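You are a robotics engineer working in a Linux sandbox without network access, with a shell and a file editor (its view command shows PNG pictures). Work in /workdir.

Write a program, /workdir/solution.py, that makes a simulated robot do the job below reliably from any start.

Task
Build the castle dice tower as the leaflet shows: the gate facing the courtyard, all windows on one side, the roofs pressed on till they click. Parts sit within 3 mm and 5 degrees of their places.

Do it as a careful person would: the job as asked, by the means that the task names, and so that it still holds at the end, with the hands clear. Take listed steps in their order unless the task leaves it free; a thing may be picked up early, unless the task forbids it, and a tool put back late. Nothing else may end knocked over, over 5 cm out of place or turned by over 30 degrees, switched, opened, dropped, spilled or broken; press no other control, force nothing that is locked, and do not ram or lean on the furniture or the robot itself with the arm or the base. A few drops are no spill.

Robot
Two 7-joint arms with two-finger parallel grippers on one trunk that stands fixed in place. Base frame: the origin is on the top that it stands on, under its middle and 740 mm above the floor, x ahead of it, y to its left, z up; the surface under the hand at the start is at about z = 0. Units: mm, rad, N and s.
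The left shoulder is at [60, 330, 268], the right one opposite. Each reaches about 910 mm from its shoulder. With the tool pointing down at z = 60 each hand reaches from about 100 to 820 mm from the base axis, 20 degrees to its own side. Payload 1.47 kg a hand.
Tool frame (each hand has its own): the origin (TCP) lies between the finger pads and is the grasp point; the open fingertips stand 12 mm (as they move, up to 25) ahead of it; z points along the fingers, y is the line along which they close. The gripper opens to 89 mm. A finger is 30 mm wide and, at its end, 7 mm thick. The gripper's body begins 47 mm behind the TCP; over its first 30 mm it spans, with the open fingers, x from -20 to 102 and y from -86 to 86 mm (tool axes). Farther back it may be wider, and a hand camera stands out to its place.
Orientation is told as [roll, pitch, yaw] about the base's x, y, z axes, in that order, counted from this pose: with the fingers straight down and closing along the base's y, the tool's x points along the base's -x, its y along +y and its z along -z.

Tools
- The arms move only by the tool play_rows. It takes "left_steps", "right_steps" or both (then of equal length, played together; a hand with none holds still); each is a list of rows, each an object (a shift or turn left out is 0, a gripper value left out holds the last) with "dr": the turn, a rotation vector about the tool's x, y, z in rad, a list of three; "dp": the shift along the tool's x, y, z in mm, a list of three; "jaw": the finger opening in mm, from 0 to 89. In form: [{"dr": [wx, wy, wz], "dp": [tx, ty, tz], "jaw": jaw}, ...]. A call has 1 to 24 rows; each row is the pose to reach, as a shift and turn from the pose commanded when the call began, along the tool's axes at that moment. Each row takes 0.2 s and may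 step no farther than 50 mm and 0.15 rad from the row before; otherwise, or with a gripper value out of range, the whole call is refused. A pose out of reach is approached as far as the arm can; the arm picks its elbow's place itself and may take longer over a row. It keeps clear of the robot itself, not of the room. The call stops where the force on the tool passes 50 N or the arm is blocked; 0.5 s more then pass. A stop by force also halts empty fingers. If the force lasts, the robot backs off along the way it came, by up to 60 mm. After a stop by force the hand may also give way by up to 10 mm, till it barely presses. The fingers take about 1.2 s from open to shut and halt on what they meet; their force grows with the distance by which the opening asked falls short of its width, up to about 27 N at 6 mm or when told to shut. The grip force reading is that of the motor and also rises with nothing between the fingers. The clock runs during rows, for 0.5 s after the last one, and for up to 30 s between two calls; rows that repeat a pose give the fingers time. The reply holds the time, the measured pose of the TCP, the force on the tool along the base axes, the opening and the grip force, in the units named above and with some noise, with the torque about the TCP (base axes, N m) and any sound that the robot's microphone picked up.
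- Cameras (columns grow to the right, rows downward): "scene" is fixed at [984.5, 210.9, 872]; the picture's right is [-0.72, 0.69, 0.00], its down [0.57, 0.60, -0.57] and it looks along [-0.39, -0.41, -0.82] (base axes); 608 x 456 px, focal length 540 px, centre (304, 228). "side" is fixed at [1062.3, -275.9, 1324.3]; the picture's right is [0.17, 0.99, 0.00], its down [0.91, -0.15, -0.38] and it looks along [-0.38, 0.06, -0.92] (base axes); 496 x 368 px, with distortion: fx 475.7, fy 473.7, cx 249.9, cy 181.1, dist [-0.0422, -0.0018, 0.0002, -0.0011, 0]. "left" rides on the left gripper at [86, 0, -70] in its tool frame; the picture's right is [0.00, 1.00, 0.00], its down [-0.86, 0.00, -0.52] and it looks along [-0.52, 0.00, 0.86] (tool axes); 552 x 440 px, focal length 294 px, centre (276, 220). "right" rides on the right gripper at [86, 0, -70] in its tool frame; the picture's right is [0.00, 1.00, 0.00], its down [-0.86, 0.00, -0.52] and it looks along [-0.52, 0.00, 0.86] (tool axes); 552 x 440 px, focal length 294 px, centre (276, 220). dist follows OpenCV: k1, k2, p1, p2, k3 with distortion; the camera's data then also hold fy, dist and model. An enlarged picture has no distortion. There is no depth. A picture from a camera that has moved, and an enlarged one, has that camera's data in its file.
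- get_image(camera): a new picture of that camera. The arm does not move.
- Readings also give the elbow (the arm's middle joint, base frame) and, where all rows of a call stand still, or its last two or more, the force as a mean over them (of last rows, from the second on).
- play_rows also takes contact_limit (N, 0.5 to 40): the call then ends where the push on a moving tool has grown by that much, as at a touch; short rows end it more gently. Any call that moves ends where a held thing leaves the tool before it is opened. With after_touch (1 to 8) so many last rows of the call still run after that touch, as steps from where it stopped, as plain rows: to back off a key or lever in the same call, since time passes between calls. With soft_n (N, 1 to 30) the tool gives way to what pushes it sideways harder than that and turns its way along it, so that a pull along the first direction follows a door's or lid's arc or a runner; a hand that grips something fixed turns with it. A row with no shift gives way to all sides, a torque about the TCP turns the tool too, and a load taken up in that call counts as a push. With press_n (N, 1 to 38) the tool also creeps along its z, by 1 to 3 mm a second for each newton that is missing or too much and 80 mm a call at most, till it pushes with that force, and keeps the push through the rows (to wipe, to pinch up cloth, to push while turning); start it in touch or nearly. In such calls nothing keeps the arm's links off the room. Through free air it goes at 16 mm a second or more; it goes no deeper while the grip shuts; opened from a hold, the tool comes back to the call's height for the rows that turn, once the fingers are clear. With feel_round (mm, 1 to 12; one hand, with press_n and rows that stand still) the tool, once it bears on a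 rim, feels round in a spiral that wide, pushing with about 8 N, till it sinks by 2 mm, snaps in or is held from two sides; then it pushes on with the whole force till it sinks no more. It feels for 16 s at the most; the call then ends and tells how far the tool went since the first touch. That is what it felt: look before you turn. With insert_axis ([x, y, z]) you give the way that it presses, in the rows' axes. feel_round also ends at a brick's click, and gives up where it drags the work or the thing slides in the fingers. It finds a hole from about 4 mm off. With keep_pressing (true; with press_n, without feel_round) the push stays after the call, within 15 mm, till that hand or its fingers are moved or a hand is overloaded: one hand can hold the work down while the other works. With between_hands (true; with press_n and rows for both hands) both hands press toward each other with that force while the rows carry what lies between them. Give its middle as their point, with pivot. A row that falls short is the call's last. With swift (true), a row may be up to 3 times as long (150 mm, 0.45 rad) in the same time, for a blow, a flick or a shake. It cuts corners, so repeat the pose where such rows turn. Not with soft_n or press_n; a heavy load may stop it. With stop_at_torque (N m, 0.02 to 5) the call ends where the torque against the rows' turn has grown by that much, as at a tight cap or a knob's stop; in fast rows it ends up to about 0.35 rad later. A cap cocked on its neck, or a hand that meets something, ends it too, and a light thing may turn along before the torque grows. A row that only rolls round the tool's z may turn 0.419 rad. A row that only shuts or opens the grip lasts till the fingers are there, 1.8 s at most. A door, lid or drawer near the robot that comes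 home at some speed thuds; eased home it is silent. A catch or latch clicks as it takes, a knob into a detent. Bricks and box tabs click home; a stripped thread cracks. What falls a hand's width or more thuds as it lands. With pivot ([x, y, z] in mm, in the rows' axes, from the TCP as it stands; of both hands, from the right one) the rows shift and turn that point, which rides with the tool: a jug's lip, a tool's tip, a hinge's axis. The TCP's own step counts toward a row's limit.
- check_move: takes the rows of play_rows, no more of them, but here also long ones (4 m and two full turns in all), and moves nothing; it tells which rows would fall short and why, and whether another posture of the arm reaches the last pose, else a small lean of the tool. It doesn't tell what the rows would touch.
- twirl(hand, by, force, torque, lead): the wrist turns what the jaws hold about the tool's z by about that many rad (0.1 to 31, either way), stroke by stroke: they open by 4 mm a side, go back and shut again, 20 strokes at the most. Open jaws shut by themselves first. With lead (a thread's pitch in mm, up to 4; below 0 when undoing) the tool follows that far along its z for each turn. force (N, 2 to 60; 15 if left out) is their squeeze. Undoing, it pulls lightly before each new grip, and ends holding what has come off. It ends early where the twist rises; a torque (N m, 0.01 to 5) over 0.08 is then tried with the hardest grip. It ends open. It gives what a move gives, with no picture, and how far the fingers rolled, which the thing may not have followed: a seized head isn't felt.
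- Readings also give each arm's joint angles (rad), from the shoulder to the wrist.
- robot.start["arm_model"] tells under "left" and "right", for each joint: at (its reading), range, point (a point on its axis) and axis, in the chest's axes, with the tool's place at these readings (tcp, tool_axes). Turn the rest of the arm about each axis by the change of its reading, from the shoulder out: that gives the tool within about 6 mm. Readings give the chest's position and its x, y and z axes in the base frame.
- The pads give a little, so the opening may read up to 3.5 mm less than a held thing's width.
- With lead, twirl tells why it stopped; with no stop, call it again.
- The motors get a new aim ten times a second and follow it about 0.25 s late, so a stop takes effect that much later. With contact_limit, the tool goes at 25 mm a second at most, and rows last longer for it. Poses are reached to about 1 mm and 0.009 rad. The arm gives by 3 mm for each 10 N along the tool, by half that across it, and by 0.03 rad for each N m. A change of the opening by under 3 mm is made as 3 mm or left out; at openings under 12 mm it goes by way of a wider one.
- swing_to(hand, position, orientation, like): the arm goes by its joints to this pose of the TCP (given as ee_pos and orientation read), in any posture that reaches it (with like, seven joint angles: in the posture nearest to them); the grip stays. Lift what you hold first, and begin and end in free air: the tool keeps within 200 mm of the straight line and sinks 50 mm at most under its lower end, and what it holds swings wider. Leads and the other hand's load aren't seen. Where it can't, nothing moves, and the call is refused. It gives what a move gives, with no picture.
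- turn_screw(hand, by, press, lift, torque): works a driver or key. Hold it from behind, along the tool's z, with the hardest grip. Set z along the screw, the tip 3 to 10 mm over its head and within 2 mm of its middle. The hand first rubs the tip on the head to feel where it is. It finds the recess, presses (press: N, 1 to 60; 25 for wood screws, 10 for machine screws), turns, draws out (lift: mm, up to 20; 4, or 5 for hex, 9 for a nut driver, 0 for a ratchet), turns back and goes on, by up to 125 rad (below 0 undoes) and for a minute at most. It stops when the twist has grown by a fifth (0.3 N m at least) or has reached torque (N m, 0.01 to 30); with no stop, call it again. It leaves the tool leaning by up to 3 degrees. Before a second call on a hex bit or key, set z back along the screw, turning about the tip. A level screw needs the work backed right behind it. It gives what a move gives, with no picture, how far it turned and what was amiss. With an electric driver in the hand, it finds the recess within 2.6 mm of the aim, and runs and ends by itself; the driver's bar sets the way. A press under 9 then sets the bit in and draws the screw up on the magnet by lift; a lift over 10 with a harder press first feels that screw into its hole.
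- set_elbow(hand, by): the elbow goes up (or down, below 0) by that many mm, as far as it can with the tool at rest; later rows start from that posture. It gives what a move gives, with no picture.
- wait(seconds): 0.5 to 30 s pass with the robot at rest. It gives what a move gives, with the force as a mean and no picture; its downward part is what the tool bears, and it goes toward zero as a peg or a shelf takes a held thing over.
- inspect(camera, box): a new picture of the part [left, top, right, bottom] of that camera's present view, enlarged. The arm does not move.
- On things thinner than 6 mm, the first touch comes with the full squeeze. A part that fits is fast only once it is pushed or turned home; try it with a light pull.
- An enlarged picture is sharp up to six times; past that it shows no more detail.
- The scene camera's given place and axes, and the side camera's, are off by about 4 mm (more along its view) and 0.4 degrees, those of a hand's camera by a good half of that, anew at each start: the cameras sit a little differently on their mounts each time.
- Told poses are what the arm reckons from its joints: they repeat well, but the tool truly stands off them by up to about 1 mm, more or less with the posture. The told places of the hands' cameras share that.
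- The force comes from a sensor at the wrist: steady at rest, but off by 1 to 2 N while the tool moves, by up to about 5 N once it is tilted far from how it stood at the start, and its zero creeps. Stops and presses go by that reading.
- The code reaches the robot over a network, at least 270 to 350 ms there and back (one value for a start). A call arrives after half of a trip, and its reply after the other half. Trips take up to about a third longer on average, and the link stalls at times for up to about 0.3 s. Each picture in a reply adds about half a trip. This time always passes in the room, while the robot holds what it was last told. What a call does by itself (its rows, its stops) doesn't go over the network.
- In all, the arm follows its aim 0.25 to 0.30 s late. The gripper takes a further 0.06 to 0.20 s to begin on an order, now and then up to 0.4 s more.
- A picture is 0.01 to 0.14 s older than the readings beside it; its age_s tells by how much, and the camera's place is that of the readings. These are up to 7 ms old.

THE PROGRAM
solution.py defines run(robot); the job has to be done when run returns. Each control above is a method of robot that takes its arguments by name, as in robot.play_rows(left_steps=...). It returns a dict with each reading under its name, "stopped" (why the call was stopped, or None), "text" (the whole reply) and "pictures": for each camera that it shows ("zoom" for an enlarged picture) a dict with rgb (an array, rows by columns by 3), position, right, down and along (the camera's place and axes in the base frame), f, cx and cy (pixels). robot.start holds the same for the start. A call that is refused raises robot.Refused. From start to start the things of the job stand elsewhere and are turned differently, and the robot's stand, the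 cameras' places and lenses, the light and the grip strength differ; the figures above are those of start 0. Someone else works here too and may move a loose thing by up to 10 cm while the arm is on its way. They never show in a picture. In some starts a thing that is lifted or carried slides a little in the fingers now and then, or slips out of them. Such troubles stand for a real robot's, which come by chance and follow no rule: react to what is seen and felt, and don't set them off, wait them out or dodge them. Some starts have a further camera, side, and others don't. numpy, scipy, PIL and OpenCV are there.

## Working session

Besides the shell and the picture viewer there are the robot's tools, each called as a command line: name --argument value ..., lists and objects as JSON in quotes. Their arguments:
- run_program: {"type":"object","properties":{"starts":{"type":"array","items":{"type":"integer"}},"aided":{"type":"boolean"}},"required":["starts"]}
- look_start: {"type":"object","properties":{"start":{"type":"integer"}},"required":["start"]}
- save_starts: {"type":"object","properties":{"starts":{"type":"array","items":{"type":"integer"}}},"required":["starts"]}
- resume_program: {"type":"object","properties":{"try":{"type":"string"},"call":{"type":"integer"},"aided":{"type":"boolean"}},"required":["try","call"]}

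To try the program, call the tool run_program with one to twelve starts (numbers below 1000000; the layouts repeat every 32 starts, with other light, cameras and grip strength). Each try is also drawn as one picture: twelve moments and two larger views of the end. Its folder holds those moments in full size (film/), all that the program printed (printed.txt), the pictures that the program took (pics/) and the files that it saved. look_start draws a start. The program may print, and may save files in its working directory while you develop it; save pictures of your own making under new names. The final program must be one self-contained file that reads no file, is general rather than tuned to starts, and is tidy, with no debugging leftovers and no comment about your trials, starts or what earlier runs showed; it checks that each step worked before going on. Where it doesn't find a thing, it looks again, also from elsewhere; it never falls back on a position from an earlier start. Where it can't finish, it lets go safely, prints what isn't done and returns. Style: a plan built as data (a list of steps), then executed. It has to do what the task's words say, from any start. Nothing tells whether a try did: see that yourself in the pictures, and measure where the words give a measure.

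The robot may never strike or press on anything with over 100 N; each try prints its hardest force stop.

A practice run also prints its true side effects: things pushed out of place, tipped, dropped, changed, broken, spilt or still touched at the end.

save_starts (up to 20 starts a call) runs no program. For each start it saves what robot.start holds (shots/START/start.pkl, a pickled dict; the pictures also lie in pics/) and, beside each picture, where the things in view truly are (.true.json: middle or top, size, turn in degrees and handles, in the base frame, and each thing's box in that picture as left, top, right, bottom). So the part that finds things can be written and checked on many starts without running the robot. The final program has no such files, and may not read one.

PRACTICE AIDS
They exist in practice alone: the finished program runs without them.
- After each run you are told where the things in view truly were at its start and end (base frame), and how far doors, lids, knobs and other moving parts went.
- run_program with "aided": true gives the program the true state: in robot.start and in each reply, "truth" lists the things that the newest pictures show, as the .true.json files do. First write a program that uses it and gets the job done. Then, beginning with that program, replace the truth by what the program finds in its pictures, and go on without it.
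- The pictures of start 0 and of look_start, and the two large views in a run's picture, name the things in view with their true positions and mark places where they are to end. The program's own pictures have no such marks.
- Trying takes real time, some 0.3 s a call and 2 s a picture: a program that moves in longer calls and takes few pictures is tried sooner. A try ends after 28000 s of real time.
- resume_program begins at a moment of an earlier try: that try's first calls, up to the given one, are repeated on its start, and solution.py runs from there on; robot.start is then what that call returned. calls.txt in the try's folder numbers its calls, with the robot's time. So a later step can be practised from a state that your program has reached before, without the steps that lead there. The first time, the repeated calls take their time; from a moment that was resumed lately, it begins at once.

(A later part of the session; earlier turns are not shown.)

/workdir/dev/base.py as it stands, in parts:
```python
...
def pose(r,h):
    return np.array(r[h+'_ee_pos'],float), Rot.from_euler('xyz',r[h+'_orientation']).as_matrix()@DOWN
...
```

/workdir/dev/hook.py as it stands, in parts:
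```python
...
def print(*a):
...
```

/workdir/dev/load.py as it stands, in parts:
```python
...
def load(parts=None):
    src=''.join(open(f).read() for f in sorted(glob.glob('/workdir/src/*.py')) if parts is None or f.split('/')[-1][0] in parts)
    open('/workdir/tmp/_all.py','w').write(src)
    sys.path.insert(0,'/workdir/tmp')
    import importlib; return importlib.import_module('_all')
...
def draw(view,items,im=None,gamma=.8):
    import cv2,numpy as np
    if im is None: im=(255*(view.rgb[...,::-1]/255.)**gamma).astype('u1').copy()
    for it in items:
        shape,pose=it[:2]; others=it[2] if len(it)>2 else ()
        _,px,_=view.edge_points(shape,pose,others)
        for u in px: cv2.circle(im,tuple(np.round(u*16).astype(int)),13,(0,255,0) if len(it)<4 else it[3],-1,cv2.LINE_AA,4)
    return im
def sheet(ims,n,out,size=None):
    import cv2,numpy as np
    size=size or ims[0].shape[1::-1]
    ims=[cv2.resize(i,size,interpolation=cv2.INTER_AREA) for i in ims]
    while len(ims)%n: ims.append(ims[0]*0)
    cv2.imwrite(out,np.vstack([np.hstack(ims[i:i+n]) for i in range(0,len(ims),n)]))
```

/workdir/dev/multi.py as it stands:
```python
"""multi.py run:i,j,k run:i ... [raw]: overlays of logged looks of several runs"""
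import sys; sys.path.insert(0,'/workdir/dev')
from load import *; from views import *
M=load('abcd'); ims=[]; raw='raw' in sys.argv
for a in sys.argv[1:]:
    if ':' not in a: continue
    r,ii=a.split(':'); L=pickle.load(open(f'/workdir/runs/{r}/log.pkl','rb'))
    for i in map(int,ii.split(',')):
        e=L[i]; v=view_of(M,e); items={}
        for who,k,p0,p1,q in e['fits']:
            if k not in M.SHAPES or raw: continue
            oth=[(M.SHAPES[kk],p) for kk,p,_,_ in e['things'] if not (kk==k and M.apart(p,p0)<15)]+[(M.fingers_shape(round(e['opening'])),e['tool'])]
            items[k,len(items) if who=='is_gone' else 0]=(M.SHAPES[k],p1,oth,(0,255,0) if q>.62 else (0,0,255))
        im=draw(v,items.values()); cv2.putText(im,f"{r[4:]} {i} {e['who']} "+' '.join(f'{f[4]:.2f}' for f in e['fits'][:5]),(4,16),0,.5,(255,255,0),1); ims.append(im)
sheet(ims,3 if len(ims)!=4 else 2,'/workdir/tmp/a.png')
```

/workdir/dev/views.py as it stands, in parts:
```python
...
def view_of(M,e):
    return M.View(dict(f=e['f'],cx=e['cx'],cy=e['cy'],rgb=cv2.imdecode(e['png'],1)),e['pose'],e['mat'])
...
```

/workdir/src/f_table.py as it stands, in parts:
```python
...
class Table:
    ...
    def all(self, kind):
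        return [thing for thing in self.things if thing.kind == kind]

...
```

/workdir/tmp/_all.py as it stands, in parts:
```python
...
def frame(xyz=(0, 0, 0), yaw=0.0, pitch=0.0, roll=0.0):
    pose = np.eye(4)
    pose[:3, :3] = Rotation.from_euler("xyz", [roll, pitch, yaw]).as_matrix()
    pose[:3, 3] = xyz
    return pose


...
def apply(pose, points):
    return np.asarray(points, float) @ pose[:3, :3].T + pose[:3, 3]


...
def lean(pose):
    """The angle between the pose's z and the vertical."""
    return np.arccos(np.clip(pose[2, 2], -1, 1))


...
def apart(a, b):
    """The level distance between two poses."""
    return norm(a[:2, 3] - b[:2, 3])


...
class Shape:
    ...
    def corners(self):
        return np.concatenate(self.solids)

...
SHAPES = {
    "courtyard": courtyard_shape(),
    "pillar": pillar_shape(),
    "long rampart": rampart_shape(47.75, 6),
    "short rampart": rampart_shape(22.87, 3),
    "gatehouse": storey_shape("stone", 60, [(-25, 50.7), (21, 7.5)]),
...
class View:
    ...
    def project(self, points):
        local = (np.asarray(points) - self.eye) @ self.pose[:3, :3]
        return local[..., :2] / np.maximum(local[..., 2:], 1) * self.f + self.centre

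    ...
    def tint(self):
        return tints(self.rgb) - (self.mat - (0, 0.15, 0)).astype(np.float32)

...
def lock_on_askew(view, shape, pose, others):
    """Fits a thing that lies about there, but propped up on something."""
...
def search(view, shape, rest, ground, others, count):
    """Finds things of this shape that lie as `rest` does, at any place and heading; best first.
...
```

View /workdir/tmp/a.png

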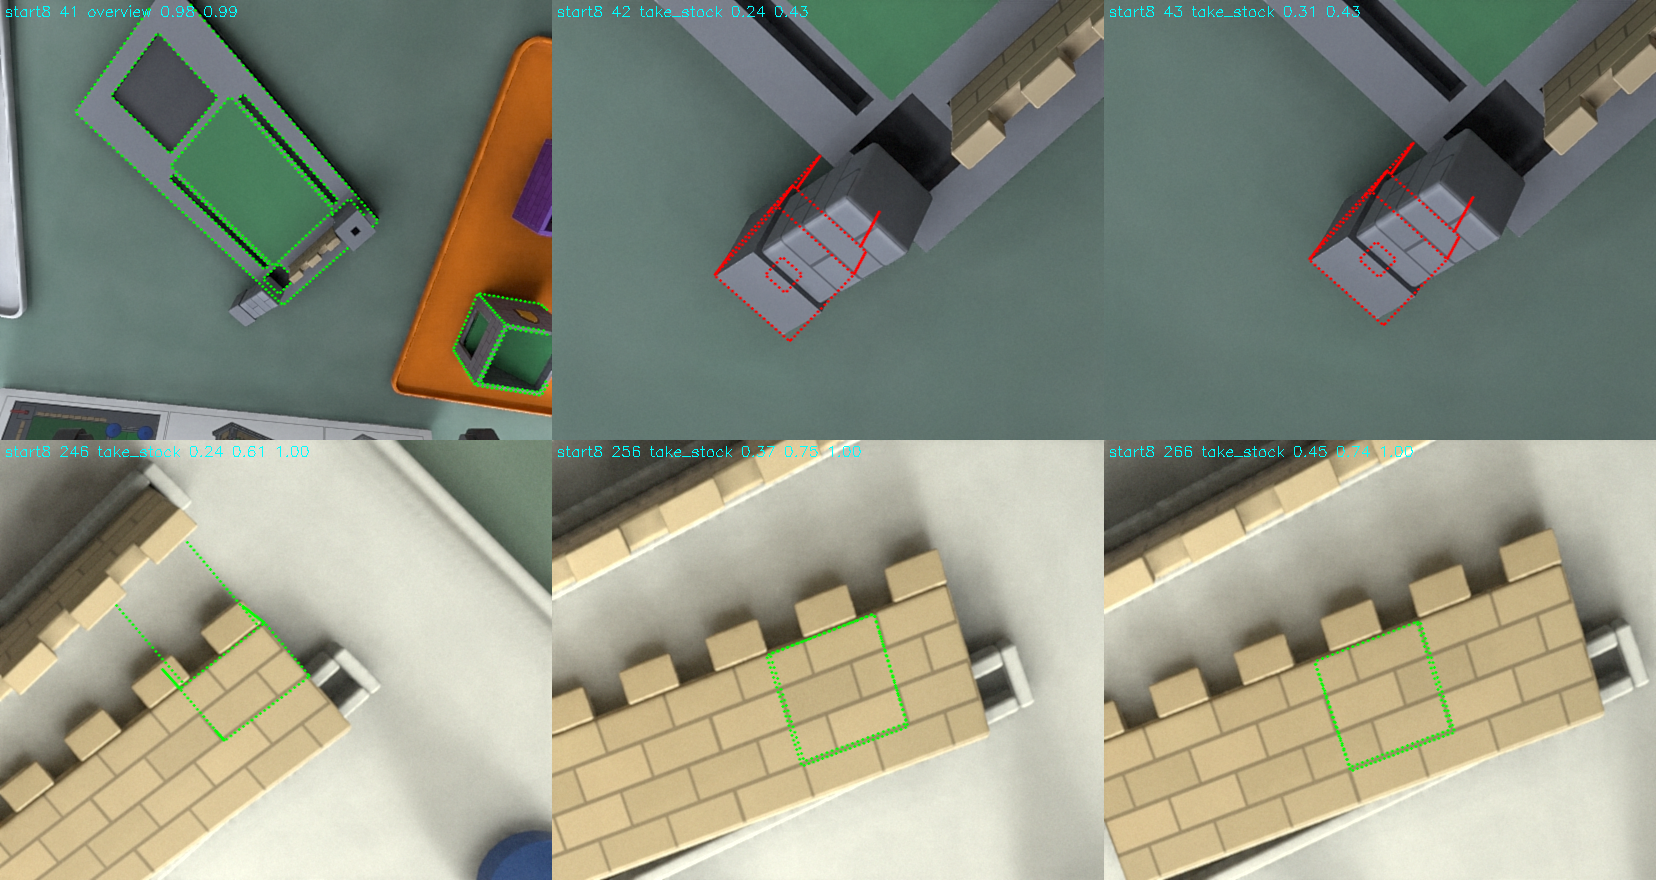

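```bash
cd /workdir && sed -n 1,27p src/c_vision.py; sed -n 95,192p src/c_vision.py; sed -n 1,20p src/b_shapes.py; sed -n 80,100p src/b_shapes.py; cat dev/views.py | head -40
```

```text
# ------------------------------------------------------------------ pictures

VIVID = ("red", "yellow", "blue")  # colours that show in any light


def ramp(value, zero, one):
    return np.clip((value - zero) / (one - zero), 0, 1)


def tints(rgb):
    """Warmth, greenness and brightness of each pixel, on a log scale."""
    r, g, b = np.log(cv2.GaussianBlur(rgb.astype(np.float32), (0, 0), 0.7) + 6).transpose(2, 0, 1)
    return np.dstack([(r - b) / 2, g - (r + b) / 2, g])


def mat_tint(rgb):
    """The tint of the green table mat, which serves as the white balance."""
    pixels = tints(rgb)[::3, ::3].reshape(-1, 3)
    tint = np.array([0.0, 0.15, 4.7])
    for width in (0.09, 0.06, 0.05, 0.05):
        near = (np.abs(pixels - tint) < (3 * width, width, 0.8)).all(1)
        if near.sum() > 200:
            tint = np.median(pixels[near], axis=0)
    return tint


        return [int(v) for v in np.round(np.r_[middle - half, middle + half])]

    @cached_property
    def tone(self):
        return cv2.GaussianBlur(np.sqrt(self.rgb.astype(np.float32) + 8), (0, 0), 0.8)

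    @cached_property
    def tint(self):
        return tints(self.rgb) - (self.mat - (0, 0.15, 0)).astype(np.float32)

    @kept
    def colour(self, name):
        """How well each pixel goes with the named colour, from 0 to 1."""
        warm, green, bright = self.tint.transpose(2, 0, 1)
        strength, hue = np.hypot(warm, green), np.arctan2(green, warm) / DEG

        def hued(middle, half, least):
            off = np.abs((hue - middle + 180) % 360 - 180)
            return ramp(off, half + 6, half - 6) * ramp(strength, 0.75 * least, 1.25 * least)

        neutral = ramp(np.abs(green), 0.11, 0.06) * ramp(np.abs(warm), 0.24, 0.16)
        return {
            "blue": lambda: hued(-172, 26, 0.25),
            "purple": lambda: hued(-100, 32, 0.3),
            "red": lambda: hued(-41, 18, 0.25),
            "yellow": lambda: hued(37, 16, 0.33),
            "orange": lambda: hued(14, 24, 0.65),
            "tan": lambda: hued(20, 20, 0.11) * ramp(strength, 0.6, 0.45),
            "felt": lambda: hued(97, 26, 0.33),
            "mat": lambda: ramp(np.abs(green - 0.16), 0.1, 0.06) * ramp(np.abs(warm), 0.24, 0.16),
            "white": lambda: neutral * ramp(bright, -0.1, 0.2),
            "paper": lambda: neutral * ramp(bright, -0.35, -0.05),
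            "dark": lambda: ramp(bright, -0.15, -0.45),
            "stone": lambda: ramp(np.abs(green + 0.07), 0.17, 0.12) * ramp(np.abs(warm - 0.17), 0.38, 0.28),
        }[name]().astype(np.float32)

    @kept
    def halo(self, name):
        """How much an edge counts at each pixel: little, if it is away from a vivid colour that is asked for."""
        if name not in VIVID:
            return np.ones(self.size[::-1], np.float32)
        return np.maximum(cv2.dilate(self.colour(name), np.ones((5, 5))), 0.05)

    @kept
    def edge_map(self, width):
        """For each pixel and eight directions across: how clearly an edge runs within that many pixels."""
        tone = cv2.GaussianBlur(self.tone, (0, 0), 0.25 * width) * np.float32(np.hypot(1, 0.2 * width) / 8)
        dx, dy = cv2.Sobel(tone, -1, 1, 0), cv2.Sobel(tone, -1, 0, 1)
        slopes = np.dstack([norm(dx * np.cos(a) + dy * np.sin(a), axis=2) for a in np.arange(8) * np.pi / 8])
        slopes = np.maximum(slopes - np.roll(slopes, 4, axis=2), 0)
        return cv2.dilate((slopes / (slopes + 0.25)).astype(np.float32), np.ones((width, width)))

    def lookup(self, table, pixels, *layer):
        """The table's values at the pixels; 0 outside the picture."""
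        column, row = np.moveaxis(np.clip(pixels + 0.5, 0, self.size - 1).astype(int), -1, 0)
        return table[(row, column, *layer)] * self.inside(pixels)

    def tinge(self, name, points):
        """For each point: 1 where it has the named colour, -1 where not, 0 outside the picture."""
        pixels = self.project(points)
        return 2 * self.lookup(self.colour(name), pixels) - self.inside(pixels)

    def edge_points(self, shape, pose, others=(), spacing=5.0):
        """The thing's edge points that show here, with their pixels and normals in the picture."""
        spacing /= self.scale(apply(pose, shape.middle))
        points, directions = shape.samples(apply(inv(pose), self.eye), spacing)
        points, directions = apply(pose, points), directions @ pose[:3, :3].T
        pixels = self.project(points)
        keep = self.inside(pixels, 4)
        keep[keep] = unhidden(points[keep], self.eye, others)
        along = self.project(points + 0.1 * directions) - pixels
        keep &= norm(along, axis=1) > 0.02 * self.scale(apply(pose, shape.middle))
        normals = along[keep, ::-1] * (1, -1) / norm(along[keep], axis=1, keepdims=True)
        return points[keep], pixels[keep], normals

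    def steepness(self, pixels, normals, reach, colour):
        """Offsets along the normals, half a pixel apart, and the picture's slope at each."""
        offsets = np.arange(-reach - 1, reach + 1.1, 0.5)
        tones = 0
        for aside in (-2.0, 0.0, 2.0):
            spots = (pixels + aside * normals[:, ::-1] * (1, -1))[:, None] + offsets[:, None] * normals[:, None]
            tones = tones + cv2.remap(self.tone, spots.astype(np.float32), None, cv2.INTER_CUBIC,
                                      borderMode=cv2.BORDER_REPLICATE) / 3
        halo = self.lookup(self.halo(colour), pixels[:, None] + offsets[1:-1, None] * normals[:, None])
        return offsets[1:-1], halo * norm(tones[:, 2:] - tones[:, :-2], axis=2)

    def nearest_edges(self, pixels, normals, reach, colour):
        """How far along each normal an edge lies, and how clear it is."""
        offsets, slope = self.steepness(pixels, normals, reach, colour)
        peaks = (slope[:, 1:-1] >= slope[:, 2:]) & (slope[:, 1:-1] > slope[:, :-2])
        appeal = peaks * np.sqrt(slope[:, 1:-1]) * np.exp(-0.5 * (offsets[1:-1] / (0.6 * reach)) ** 2)
        best, rows = appeal.argmax(1) + 1, np.arange(len(pixels))
        a, b, c = (slope[rows, best + k] for k in (-1, 0, 1))
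        fine = np.clip(0.25 * (a - c) / np.minimum(a - 2 * b + c, -1e-6), -0.5, 0.5)
        return offsets[best] + fine, ramp(b, 0.1, 0.45) * peaks.any(1)

    def sensitivity(self, points, normals, about):
        """Pixels along the normals for each mm and rad of a motion in the frame `about`."""

# ------------------------------------------------------------------ models of the things

class Shape:
    """Convex solids, with the edges that a camera can see on them."""

    def __init__(self, colour=None, turns=1, lying=()):
        self.colour = colour
        self.turns = turns  # how often its edges look the same in a full turn; 0 for a round thing
        self.rests = [np.eye(4)] + [frame(pitch=p * DEG, roll=r * DEG) for p, r in lying]
        self.steady = self.rests[:2]  # the ways in which it may be set down
        self.solids, self.edges, self.flanks, self.pinches, self.nips = [], [], [], [], []
        self.painted = self.solids  # the solids that bear its colour
        self.ramp = self.window = self.holder = self.marks = None
        self.sway = 0.0  # how far it may lean where it stands
        self.period = 0.0  # the step at which its edges repeat along x
        self.sketches = {}

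    def outline(self, points, closed=True):
        points = [np.array(p, float) for p in points]
        return [np.unique(ConvexHull(s).equations.round(4), axis=0) for s in self.solids]

    @cached_property
    def planted(self):
        """The part as it shows when it stands in its holder."""
        shape = Shape(self.colour)
        shape.solids, shape.edges = self.solids + self.holder.solids, self.edges + self.holder.edges
        shape.flanks = self.flanks
        return shape

    def looks(self, pose):
        return self.planted if self.holder and lean(pose) < 0.2 else self

    def stood(self, pose, level):
        """The pose raised or lowered till the thing touches the level."""
        return shifted(pose, (level - apply(pose, self.corners)[:, 2].min()) * UP)

    def farthest(self, one, other):
        """How far any corner moves between two poses."""
        return norm(apply(one, self.corners) - apply(other, self.corners), axis=1).max()

import pickle,cv2,numpy as np
def view_of(M,e):
    return M.View(dict(f=e['f'],cx=e['cx'],cy=e['cy'],rgb=cv2.imdecode(e['png'],1)),e['pose'],e['mat'])
KIND={'courtyard':'courtyard','gatehouse':'gatehouse','beige':'beige storey','purple':'purple storey','crown':'crown','long':'long rampart','short':'short rampart','pillar':'pillar','red':'red pennant','yellow':'yellow pennant','roof':'roof'}
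def kind_of(t): return [v for k,v in KIND.items() if k in t['name'].split()][0]
def true_pose(M,t):
    k=kind_of(t); sh=M.SHAPES[k]; yaw=np.radians(t['yaw'])
    if k=='short rampart': yaw+=np.pi/2
    rot=M.frame(yaw=yaw)
    if t['tilt']>20: rot=M.frame(yaw=yaw)@M.frame(pitch=np.radians(t['tilt']))
    return M.shifted(rot,np.array(t['centre'])-M.apply(rot,sh.middle))
```

```bash
cd /workdir && grep -n '"stone"' src/*.py; cat > tmp/p1.py <<'E'
import sys,glob; sys.path.insert(0,'/workdir/dev')
from load import *; from views import *
M=load('abc'); np.set_printoptions(precision=2,suppress=True,linewidth=200)
rows={}
for run in sorted(glob.glob('/workdir/runs/03[349]_*')):
    try: L=pickle.load(open(run+'/log.pkl','rb'))
    except Exception: continue
    for e in L[:120]:
        for who,k,p0,p1,q in e['fits']:
            if who=='sight' and k in('pillar','long rampart','short rampart') and q>.75:
                v=view_of(M,e); sh=M.SHAPES[k]
                mask=np.zeros(v.size[::-1],'u1')
                for s in sh.painted: cv2.fillConvexPoly(mask,cv2.convexHull(np.round(v.project(M.apply(p1,s))).astype('i4')),1)
                t=v.tint[mask>0]; rows.setdefault(k[-7:],[]).append(np.r_[np.percentile(t[:,0],(10,50,90)),np.percentile(t[:,1],(10,50,90))])
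for k,r in rows.items(): print(k,len(r)); print(np.percentile(r,(0,5,50,95,100),axis=0))
E
OMP_NUM_THREADS=1 python tmp/p1.py
```

```text
src/b_shapes.py:189:    shape = Shape("stone", turns=4, lying=[(90, 0), (180, 0)])
src/b_shapes.py:213:    shape = Shape("stone", turns=4, lying=[(87.8, 0), (180, 0)])
src/b_shapes.py:364:    "gatehouse": storey_shape("stone", 60, [(-25, 50.7), (21, 7.5)]),
src/c_vision.py:128:            "stone": lambda: ramp(np.abs(green + 0.07), 0.17, 0.12) * ramp(np.abs(warm - 0.17), 0.38, 0.28),
pillar 64
[[-0.08 -0.07 -0.05 -0.04 -0.02 -0.01]
 [-0.05 -0.04 -0.01 -0.03 -0.01 -0.  ]
 [-0.02 -0.01  0.01 -0.02 -0.01  0.  ]
 [-0.    0.01  0.05 -0.01 -0.    0.03]
 [-0.    0.02  0.07 -0.01  0.    0.03]]
rampart 114
[[0.02 0.15 0.19 0.   0.05 0.06]
 [0.14 0.18 0.21 0.04 0.06 0.07]
 [0.18 0.21 0.25 0.05 0.07 0.08]
 [0.2  0.23 0.27 0.06 0.07 0.09]
 [0.23 0.25 0.29 0.06 0.08 0.09]]
```

```bash
cd /workdir && cat > tmp/p2.py <<'E'
import sys,glob,time; sys.path.insert(0,'/workdir/dev')
from load import *; from views import *
M=load('abc'); np.set_printoptions(precision=2,suppress=True,linewidth=200)
from itertools import product
ims=[]
for run,looks in (('039_start8',(36,42,43)),('039_start36',(25,26,33))):
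    L=pickle.load(open(f'/workdir/runs/{run}/log.pkl','rb'))
    for i in looks:
        e=L[i]; v=view_of(M,e); sh=M.SHAPES['pillar']
        court=[p for k,p,_,_ in e['things'] if k=='courtyard'][0]
        oth=[(M.SHAPES[kk],p) for kk,p,_,_ in e['things'] if not (i==36 and kk=='pillar' and M.apart(p,e['fits'][0][2])<5)]
        ground=lambda pt: 14. if (np.abs(M.apply(np.linalg.inv(court),pt))<M.SHAPES['courtyard'].corners.max(0))[:2].all() else 0.
        t=time.time()
        rests=[M.frame(pitch=p,roll=r)@sh.rests[1] for a in (-.85,-.45,.45,.85) for p,r in ((a,0),(0,a))]
        found=[r for rest in rests for r in M.search(v,sh,rest,ground,oth,2)]
        found.sort(key=lambda r:-r.quality); t1=time.time()
        a=M.lock_on_askew(v,sh,found[0].pose,oth)
        print(run,i,[f'{r.quality:.2f} l{M.lean(r.pose)/M.DEG:.0f}' for r in found[:5]],f'{a.quality:.2f} l{M.lean(a.pose)/M.DEG:.0f}',a.pose[:3,3],M.apply(a.pose,sh.corners)[:,2].min().round(1),f'{t1-t:.1f}s {time.time()-t1:.1f}s')
        ims.append(draw(v,[(sh,a.pose,oth,(0,255,0))]))
sheet(ims,3,'/workdir/tmp/a.png')
E
OMP_NUM_THREADS=1 python tmp/p2.py
```

```text
039_start8 36 ['0.76 l114', '0.76 l114', '0.40 l62', '0.39 l136', '0.38 l136'] 0.86 l116 [ 489.84 -233.16   26.41] -2.2 8.8s 1.3s
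039_start8 42 ['0.76 l114', '0.34 l114', '0.34 l136', '0.33 l62', '0.28 l39'] 0.84 l117 [ 490.67 -233.31   26.93] -1.8 7.3s 1.6s
039_start8 43 ['0.74 l114', '0.34 l114', '0.31 l62', '0.31 l137', '0.31 l39'] 0.81 l115 [ 489.29 -233.87   23.09] -4.4 5.9s 1.2s
039_start36 25 ['0.71 l114', '0.40 l88', '0.37 l88', '0.36 l62', '0.35 l137'] 0.71 l114 [ 552.64 -300.28   26.22] -0.9 5.5s 1.3s
039_start36 26 ['0.70 l114', '0.41 l88', '0.36 l88', '0.34 l137', '0.34 l62'] 0.68 l114 [ 552.74 -300.23   26.45] -0.8 5.7s 1.3s
039_start36 33 ['0.68 l114', '0.33 l136', '0.30 l62', '0.30 l136', '0.28 l88'] 0.74 l113 [ 549.57 -302.48   22.27] -4.6 5.9s 1.2s
```

View /workdir/tmp/a.png

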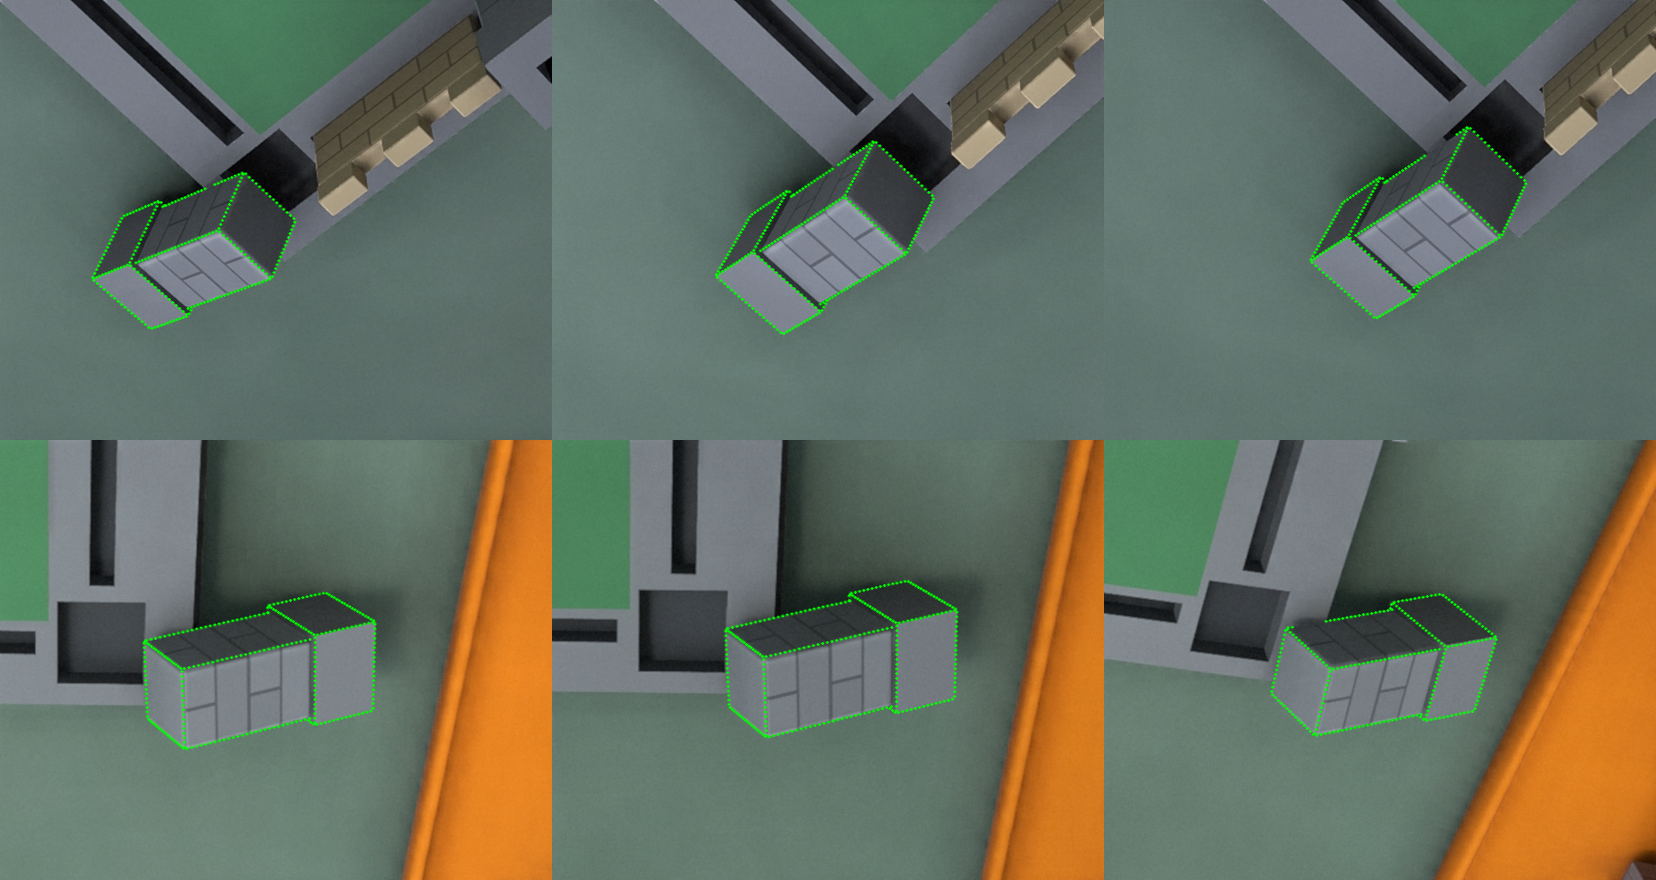

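```bash
cd /workdir && awk '/== short rampart HAND/{c++} c>=1' runs/039_start8/dev.txt | head -95 | cut -c1-190; sed -n 160,250p src/d_arm.py
```

```text
== short rampart HAND left c0.5 tilt 8>90 w45.74 from [693.72 172.33  11.58] h-87.5 l97.3 to [430. 120. 255.] h0.0 l0.0 (1s)
== short rampart HAND right c0.3 tilt 0>0 w4.5 from [430. 120. 255.] h180.0 l0.0 to [ 526.35 -256.94    7.35] h147.0 l0.3 (1s)
    #99 t267 l play_ jaw<approach n1  p[645.1 173.6 290.6] F[-0.2 -0.3  0.5] o55.7  
    #100 t268 l swing move<travel n1  p[673.7 170.4  87.8] F[-0.3  0.3  0.4] o55.7  
    #102 look 29 sight
      sight short rampart q0.58 d[ 0.35 -0.75 -1.15] r[-0.16 -0.97  0.14]
      search short rampart 2s 0.67@693,173L 0.47@670,195L 0.45@671,149L 0.37@674,170 0.39@659,171L 0.35@694,155L
      sight short rampart q0.68 d[-0.04  0.35 -0.1 ] r[0.52 0.37 1.03]
      seen short rampart [693.43 173.05   6.7 ] h-87.1 l90.4
    #103 t277 l play_ take<_dropping n3  p[675.8 172.5  66.5] F[-0.1 -0.3  0.5] o55.7  
    #104 t281 l play_ take<_dropping n12 {'contact_limit': 5} p[676.1 172.4  27.1] F[-0.1 -0.2  0.5] o55.7  
    #105 t283 l play_ jaw<take n1  p[676.7 172.9  28.4] F[0.4 1.  3.4] o46.1  
    #106 t285 l play_ fetch<attempt n4  p[676.  172.8  81.9] F[-0.1 -0.7  0. ] o46.1  
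    #107 t288 l swing move<travel n1  p[430.2 141.8 271.5] F[-0.2 -0.4  0.2] o46.1  
    #109 look 30 hand_over
      measure_load short rampart q0.56 d[-0.13 -0.42 -0.16] r[-0.27 -0.23 -0.24]
      wide q0.57 d[-0.08 -0.66  0.43] r[ 1.24 -0.04 -0.07]
      holds d[-0.08 -0.66  0.43] r[ 1.24 -0.04 -0.07] in tool [16.13 -0.08 22.48]
    #110 t293 r play_ jaw<hand_over n1  p[ 329.8 -499.8  330.3] F[ 0.   0.  -0.1] o16.5  
    #111 t297 r swing move<hand_over n1  p[430.9 118.2 352.5] F[-0.3  0.1 -0.3] o16.5  
    #112 t299 r play_ take<_dropping n3  p[429.3 119.4 337.4] F[-0.1 -0.1 -0.4] o16.5  
    #113 t302 r play_ take<_dropping n12 {'contact_limit': 5} p[431.1 117.4 299.1] F[ 0.   0.2 -0.2] o16.5  
    #114 t304 r play_ jaw<take n1  p[430.2 118.9 298.8] F[ 0.6  3.3 -0.2] o5.2  
    #115 t306 l play_ jaw<hand_over n1  p[430.8 141.8 271.7] F[-0.2 -0.8  0.3] o53.1  
    #116 t308 l play_ hand_over<fetch n5  p[430.  221.9 271.3] F[ 0.2 -0.4  0.5] o53.1  
    #117 t310 l swing move<park n1  p[329.4 500.6 330.2] F[-0.6 -1.   0.3] o53.1  
    #118 t312 r swing move<travel n1  p[ 526.1 -257.6  135.6] F[ 0.2  0.1 -0.2] o4.9  
    #119 t314 r play_ move<travel n3  p[ 526.  -257.2  105.9] F[ 0.1 -0.1 -0.2] o4.9  
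    #121 look 31 mouth_seen
      measure_load short rampart q0.73 d[-1.49  0.14 -0.  ] r[ 0.26  1.52 -0.16]
      wide q0.61 d[ 1.23  0.18 -2.01] r[ 0.28  0.37 -0.09]
      holds d[-1.49  0.14 -0.  ] r[ 0.26  1.52 -0.16] in tool [ 1.47  0.14 43.36]
      follow courtyard q1.00 d[-0.14  1.28  0.07] r[ 0.    0.   -0.11]
    #122 t319 r play_ dip_in<build_in n9 {'contact_limit': 4.0} p[ 527.  -257.3   75.1] F[ 0.2 -0.1 -0.1] o4.9  
         rel d[-0.02 -0.27 18.3 ] r[-0.12  0.39  0.33]
    #123 t321 r play_ aim<dip_in n5 {'contact_limit': 4.0} p[ 526.  -258.8   62.5] F[0.1 0.  0.1] o4.9  
         rel d[-2.21 -1.87  5.94] r[-4.68  3.27  0.35]
    #124 t323 r play_ dip_in<build_in n17 {'contact_limit': 2.0} p[ 526.3 -258.9   59.7] F[-0.2  0.1  0.3] o4.9  stopped in row 5 (right hand): the force on the tool changed by as much as wa
         rel d[-2.52 -1.94  3.14] r[-4.68  3.27  0.35]
    #125 t325 r play_ dip_in<build_in n6 {'press_n': 3} p[ 526.3 -258.9   59.6] F[ 0.7 -0.1  3.3] o4.9  
         rel d[-2.62 -2.03  3.05] r[-4.79  3.39  0.24]
    #126 t328 r play_ dip_in<build_in n6 {'press_n': 3} p[ 525.2 -258.9   59.6] F[1.1 0.3 2.8] o4.9  
         rel d[-1.7  -1.47  3.06] r[-4.85  3.38  0.24]
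    #127 t330 r play_ dip_in<build_in n6 {'press_n': 3} p[ 523.8 -259.2   59.7] F[ 1.  -0.2  2.9] o4.9  
         rel d[-0.69 -0.41  3.15] r[-4.79  3.39  0.24]
    #128 t332 r play_ dip_in<build_in n6 {'press_n': 3} p[ 522.2 -259.5   59.8] F[1.5 0.2 2.7] o4.9  
         rel d[0.49 0.67 3.26] r[-4.85  3.38  0.24]
    #129 t334 r play_ dip_in<build_in n6 {'press_n': 3} p[ 521.9 -259.9   59.8] F[1.7 0.  4.2] o4.9  
         rel d[0.44 1.09 3.27] r[-4.96  3.5   0.19]
    #130 t336 r play_ dip_in<build_in n6 {'press_n': 3} p[ 521.  -260.7   59.7] F[ 3.6 -0.4  3.5] o5.2  
         rel d[0.62 2.16 3.19] r[-5.08  3.67  0.2 ]
   in short rampart attempt 0 False d[0.62 2.16 3.19] r[-5.08  3.67  0.2 ]
      holds d[ 0.97 -0.01 -1.22] r[-0. -0.  0.] in tool [ 0.53  0.13 44.6 ]
    #131 t338 r play_ build_in<fetch n4  p[ 517.6 -260.6   69.1] F[-0.1  0.  -0.2] o4.9  
    #132 t340 r play_ build_in<fetch n5 {'contact_limit': 4.0} p[ 527.4 -257.6   72.9] F[ 0.  -0.2 -0.1] o4.9  
    #133 t342 r play_ build_in<fetch n9 {'contact_limit': 4.0} p[ 528.2 -258.2  105.9] F[ 0.   0.1 -0.3] o4.9  
    #135 look 32 mouth_seen
      measure_load short rampart q0.70 d[0.74 0.05 0.03] r[ 0.04 -0.7   0.19]
      wide q0.64 d[ 3.92 -0.08 -2.13] r[-0.07 -2.1   0.42]
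      holds d[0.74 0.05 0.03] r[ 0.04 -0.7   0.19] in tool [-0.22  0.18 44.6 ]
      follow courtyard q0.98 d[ 0.12 -0.9  -0.42] r[ 0.   0.  -0.4]
    #136 t348 r play_ dip_in<build_in n9 {'contact_limit': 4.0} p[ 525.7 -257.7   75.7] F[ 0.2 -0.2 -0.1] o4.9  
         rel d[ 0.68  0.83 18.11] r[ 0.09  0.2  -0.17]
    #137 t350 r play_ aim<dip_in n5 {'contact_limit': 4.0} p[ 528.6 -256.2   64.6] F[0.  0.1 0. ] o4.9  
         rel d[1.36 1.27 7.22] r[ 4.27 -2.77 -0.01]
    #138 t351 r play_ aim<dip_in n3 {'contact_limit': 4.0} p[ 528.  -255.3   64.8] F[-0.1  0.1  0. ] o4.9  
         rel d[2.36 0.85 7.41] r[ 4.27 -2.77 -0.01]
    #139 t354 r play_ dip_in<build_in n18 {'contact_limit': 2.0} p[ 528.2 -255.    57.6] F[0.7 0.5 0.5] o4.9  stopped in row 10 (right hand): the force on the tool changed by as much as was 
         rel d[2.42 0.69 0.23] r[ 4.51 -2.88  0.11]
    #140 t356 r play_ dip_in<build_in n6 {'press_n': 3} p[ 528.7 -254.8   57.4] F[-0.7 -0.1  2.8] o4.9  
         rel d[2.25 0.29 0.04] r[ 4.56 -3.06  0.01]
    #141 t358 r play_ dip_in<build_in n6 {'press_n': 3} p[ 529.7 -255.3   57.3] F[-2.1 -0.9  3.5] o4.9  
         rel d[ 1.23  0.33 -0.03] r[ 4.79 -3.17  0.02]
    #142 t360 r play_ dip_in<build_in n6 {'press_n': 3} p[ 530.4 -255.4   57.2] F[-2.6 -1.5  2.6] o4.9  
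         rel d[ 0.68  0.11 -0.12] r[ 4.9  -3.29 -0.08]
    #143 t363 r play_ dip_in<build_in n6 {'press_n': 3} p[ 531.6 -255.7   57.2] F[-3.2 -1.7  4.2] o4.9  
         rel d[-0.48 -0.3  -0.11] r[ 4.9  -3.29 -0.08]
    #144 t365 r play_ dip_in<build_in n6 {'press_n': 3} p[ 532.7 -257.1   55.6] F[-1.3 -2.4  1. ] o4.9  
         rel d[-2.49  0.18 -1.74] r[ 4.79 -2.88  0.01]
    #145 t367 r play_ dip_in<build_in n6 {'press_n': 3} p[ 533.  -256.9   54.1] F[-4.  -2.1  2.3] o4.9  
         rel d[-2.55  0.04 -3.22] r[ 5.02 -3.    0.02]
    #146 t370 r play_ dip_in<build_in n10 {'press_n': 4} p[ 529.  -258.6   52.6] F[-4.1 -2.1  5.4] o4.9  
         rel d[-2.82 -0.16 -4.99] r[0.09 0.43 0.12]
   in short rampart attempt 1 True d[-2.82 -0.16 -4.99] r[0.09 0.43 0.12]
    #147 t372 r play_ jaw<release n1  p[ 528.9 -258.5   52.6] F[ 0.2 -0.2  0.1] o11.9  
    #148 t373 r play_ release<build_in n4  p[ 529.1 -258.7  106.7] F[ 0.1 -0.4 -0.3] o11.9  
    #150 look 33 confirm
      follow courtyard q0.99 d[-0.07 -0.07  0.07] r[-0.  -0.   0.1]
      confirm short rampart q0.86 d[-0.59 -0.19  0.14] r[0.05 0.03 0.22]
   snapshot 150
== long rampart  right c0.3 tilt 8>7 w4.5 from [595.5   49.62   4.21] h89.9 l0.2 to [ 530.22 -185.14    7.39] h-123.4 l0.3 (0s)
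    #151 t378 r swing move<travel n1  p[596.   47.3 101.3] F[ 0.1 -0.1 -0.2] o11.9  
    #153 look 34 sight
      sight long rampart q0.93 d[ 1.5   2.2  -1.32] r[-0.01  0.01 -0.1 ]
      seen long rampart [593.3   51.13   2.89] h89.8 l0.2

    def parked_bulk(self):
        joints, _ = self.chain.solve(self.rest[None])
        return [self.bulk(joints, 89), (column_shape(), frame(self.chain.points[0] * (1, 1, 0)))]

    def note(self, reply, may_stop=False):
        self.readings.update(reply)
        self.settled = False
        self.clicks += "snap" in reply["text"]
        if self.load:
            self.load.pose = self.tool @ inv(self.grip.hold)
            if abs(self.opening - self.grip.width) > 2.5:
                lost, self.load = self.load, None
                lost.known = False
                raise Trouble(f"the {lost.kind} slipped out of the fingers")
        if reply["stopped"] and not may_stop:
            raise Trouble(f"the {self.side} arm was stopped: {reply['stopped']}")
        return reply

    def play(self, rows, **options):
        return self.note(self.robot.play_rows(**{f"{self.side}_steps": rows}, **options), "contact_limit" in options)

    def jaw(self, opening):
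        self.play([{"jaw": float(np.clip(opening, 0, 89))}])

    def glide(self, goal, pace=35.0, point=(0, 0, 0), jaw=None, **options):
        """Goes straight to the goal at `pace` mm a row; `point`, in the tool's frame, arrives most exactly."""
        move = inv(self.tool) @ goal
        wanted = to_vector(move)[3:]
        turns = (np.round(wanted / TURN_STEP) + list(product((-1, 0, 1), (-1, 0, 1), (0,)))) * TURN_STEP
        shifts = apply(move, point) - Rotation.from_rotvec(turns).apply(np.array(point, float))
        best = np.argmin(norm(shifts - np.round(shifts), axis=1) ** 2 + (30 * norm(turns - wanted, axis=1)) ** 2)
        shift, turn = np.round(shifts[best]), turns[best]
        count = int(np.clip(np.ceil(max(norm(shift) / pace, norm(turn) / 0.13)), 1, 22))
        shares = np.minimum(np.arange(1, count + 3) / count, 1)
        rows = [{"dp": (share * shift).tolist(), "dr": (share * turn).tolist()} for share in shares]
        if jaw is not None:
            rows[0]["jaw"] = float(np.clip(jaw, 0, 89))
        return self.play(rows, **options)

    def carry(self, pose, pace=5.0, force=4.0):
        """Brings what the hand holds straight to the pose; tells whether it got there without a touch."""
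        point = inv(self.grip.hold)[:3, 3]
        return not self.glide(pose @ self.grip.hold, pace, point, contact_limit=force)["stopped"]

    def aim(self, pose, within=0.5):
        """Like `carry`, but corrects what is left over."""
        for _ in range(3):
            if not self.carry(pose):
                return False
            if apart(self.load.pose, pose) < within:
                break
        return True

    def holds_at(self, pose):
        """Notes where the held part is seen to be."""
        self.load.pose, self.grip = pose, replace(self.grip, hold=inv(pose) @ self.tool)

    def bear_down(self, rows, force, **options):
        """Plays the rows while the tool presses straight down."""
        if lean(self.tool @ DOWN) > 0.12:
            options["insert_axis"] = (-self.tool[2, :3]).tolist()
        self.play(rows, press_n=force, **options)

    def swing(self, joints, halvings=3):
        """Goes by its joints to the posture; a swing that is refused is made in two halves."""
        goal = self.chain.tools(joints)[0]
        orientation = roll_pitch_yaw(goal @ DOWN)
        try:
            self.note(self.robot.swing_to(hand=self.side, position=goal[:3, 3].tolist(),
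                                          orientation=orientation.tolist(), like=joints.tolist()))
        except self.robot.Refused:
            if not halvings:
                raise
            self.swing((self.joints + joints) / 2, halvings - 1)
            self.swing(joints, halvings - 1)

    def look(self, points=None):
        """A picture from the hand's camera at rest, enlarged round the points."""
        if not self.settled:
            self.note(self.robot.wait(seconds=0.5))
            self.settled = True
        self.lens.pose = self.tool @ self.mount
        if points is None:
            picture = self.robot.get_image(camera=self.side)["pictures"][self.side]
        else:
            picture = self.robot.inspect(camera=self.side, box=self.lens.box_round(points))["pictures"]["zoom"]
        return View(picture, self.lens.pose, self.lens.mat)
```

```bash
cd /workdir && grep -n "look.*mouth_seen\|look.*hand_over\|in short\|HAND\|holds" runs/039_start10/dev.txt | head -20 | cut -c1-170; python dev/multi.py 039_start8:30,31,32,33
```

```text
91:    #39 look 16 mouth_seen
94:      holds d[-0.06 -0.36 -0.05] r[-0.57 -0.01  0.64] in tool [-0.53 -0.36 54.66]
129:    #63 look 19 mouth_seen
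132:      holds d[ 0.11 -0.04 -0.03] r[ 0.35 -0.29 -1.14] in tool [ 0.41 -0.04 55.26]
194:== short rampart HAND left c0.7 tilt 16>90 w45.74 from [688.89 175.2    6.35] h-92.6 l74.2 to [430. 120. 255.] h0.0 l0.0 (0s)
195:== short rampart HAND right c0.4 tilt 0>0 w4.5 from [430. 120. 255.] h0.0 l0.0 to [ 466.67 -210.45    7.63] h108.0 l0.0 (0s)
207:    #106 look 26 hand_over
210:      holds d[ 0.33 -4.24 -0.86] r[-3.25 -0.72  0.71] in tool [17.87  0.32 26.4 ]
221:    #118 look 27 mouth_seen
224:      holds d[2.71 0.18 0.  ] r[-0.04 -1.19  0.  ] in tool [ 3.69 -0.16 42.4 ]
232:   in short rampart attempt 0 False d[-1.16 -1.96  5.12] r[-4.68  2.86  0.07]
233:      holds d[-2.66 -0.   -3.63] r[0. 0. 0.] in tool [ 1.06 -0.17 46.05]
237:    #126 look 28 mouth_seen
240:      holds d[-2.25 -0.22  0.05] r[-0.14  2.28  0.48] in tool [-1.19  0.03 46.02]
256:   in short rampart attempt 1 True d[-0.48 -0.64 -6.94] r[ 0.02  0.07 -0.05]
351:    #177 look 42 mouth_seen
354:      holds d[ 0.    0.22 -0.08] r[ 0.44 -0.62 -1.19] in tool [-0.41  0.22 54.75]
375:== long rampart HAND left c0.6 tilt 0>90 w34 from [627.59  58.63   6.47] h-92.3 l89.8 to [430. 120. 255.] h0.0 l0.0 (1s)
376:== long rampart HAND right c0.0 tilt 0>0 w4.5 from [430. 120. 255.] h0.0 l0.0 to [ 515.02 -157.47    7.3 ] h18.0 l0.0 (1s)
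392:    #199 look 45 hand_over
```

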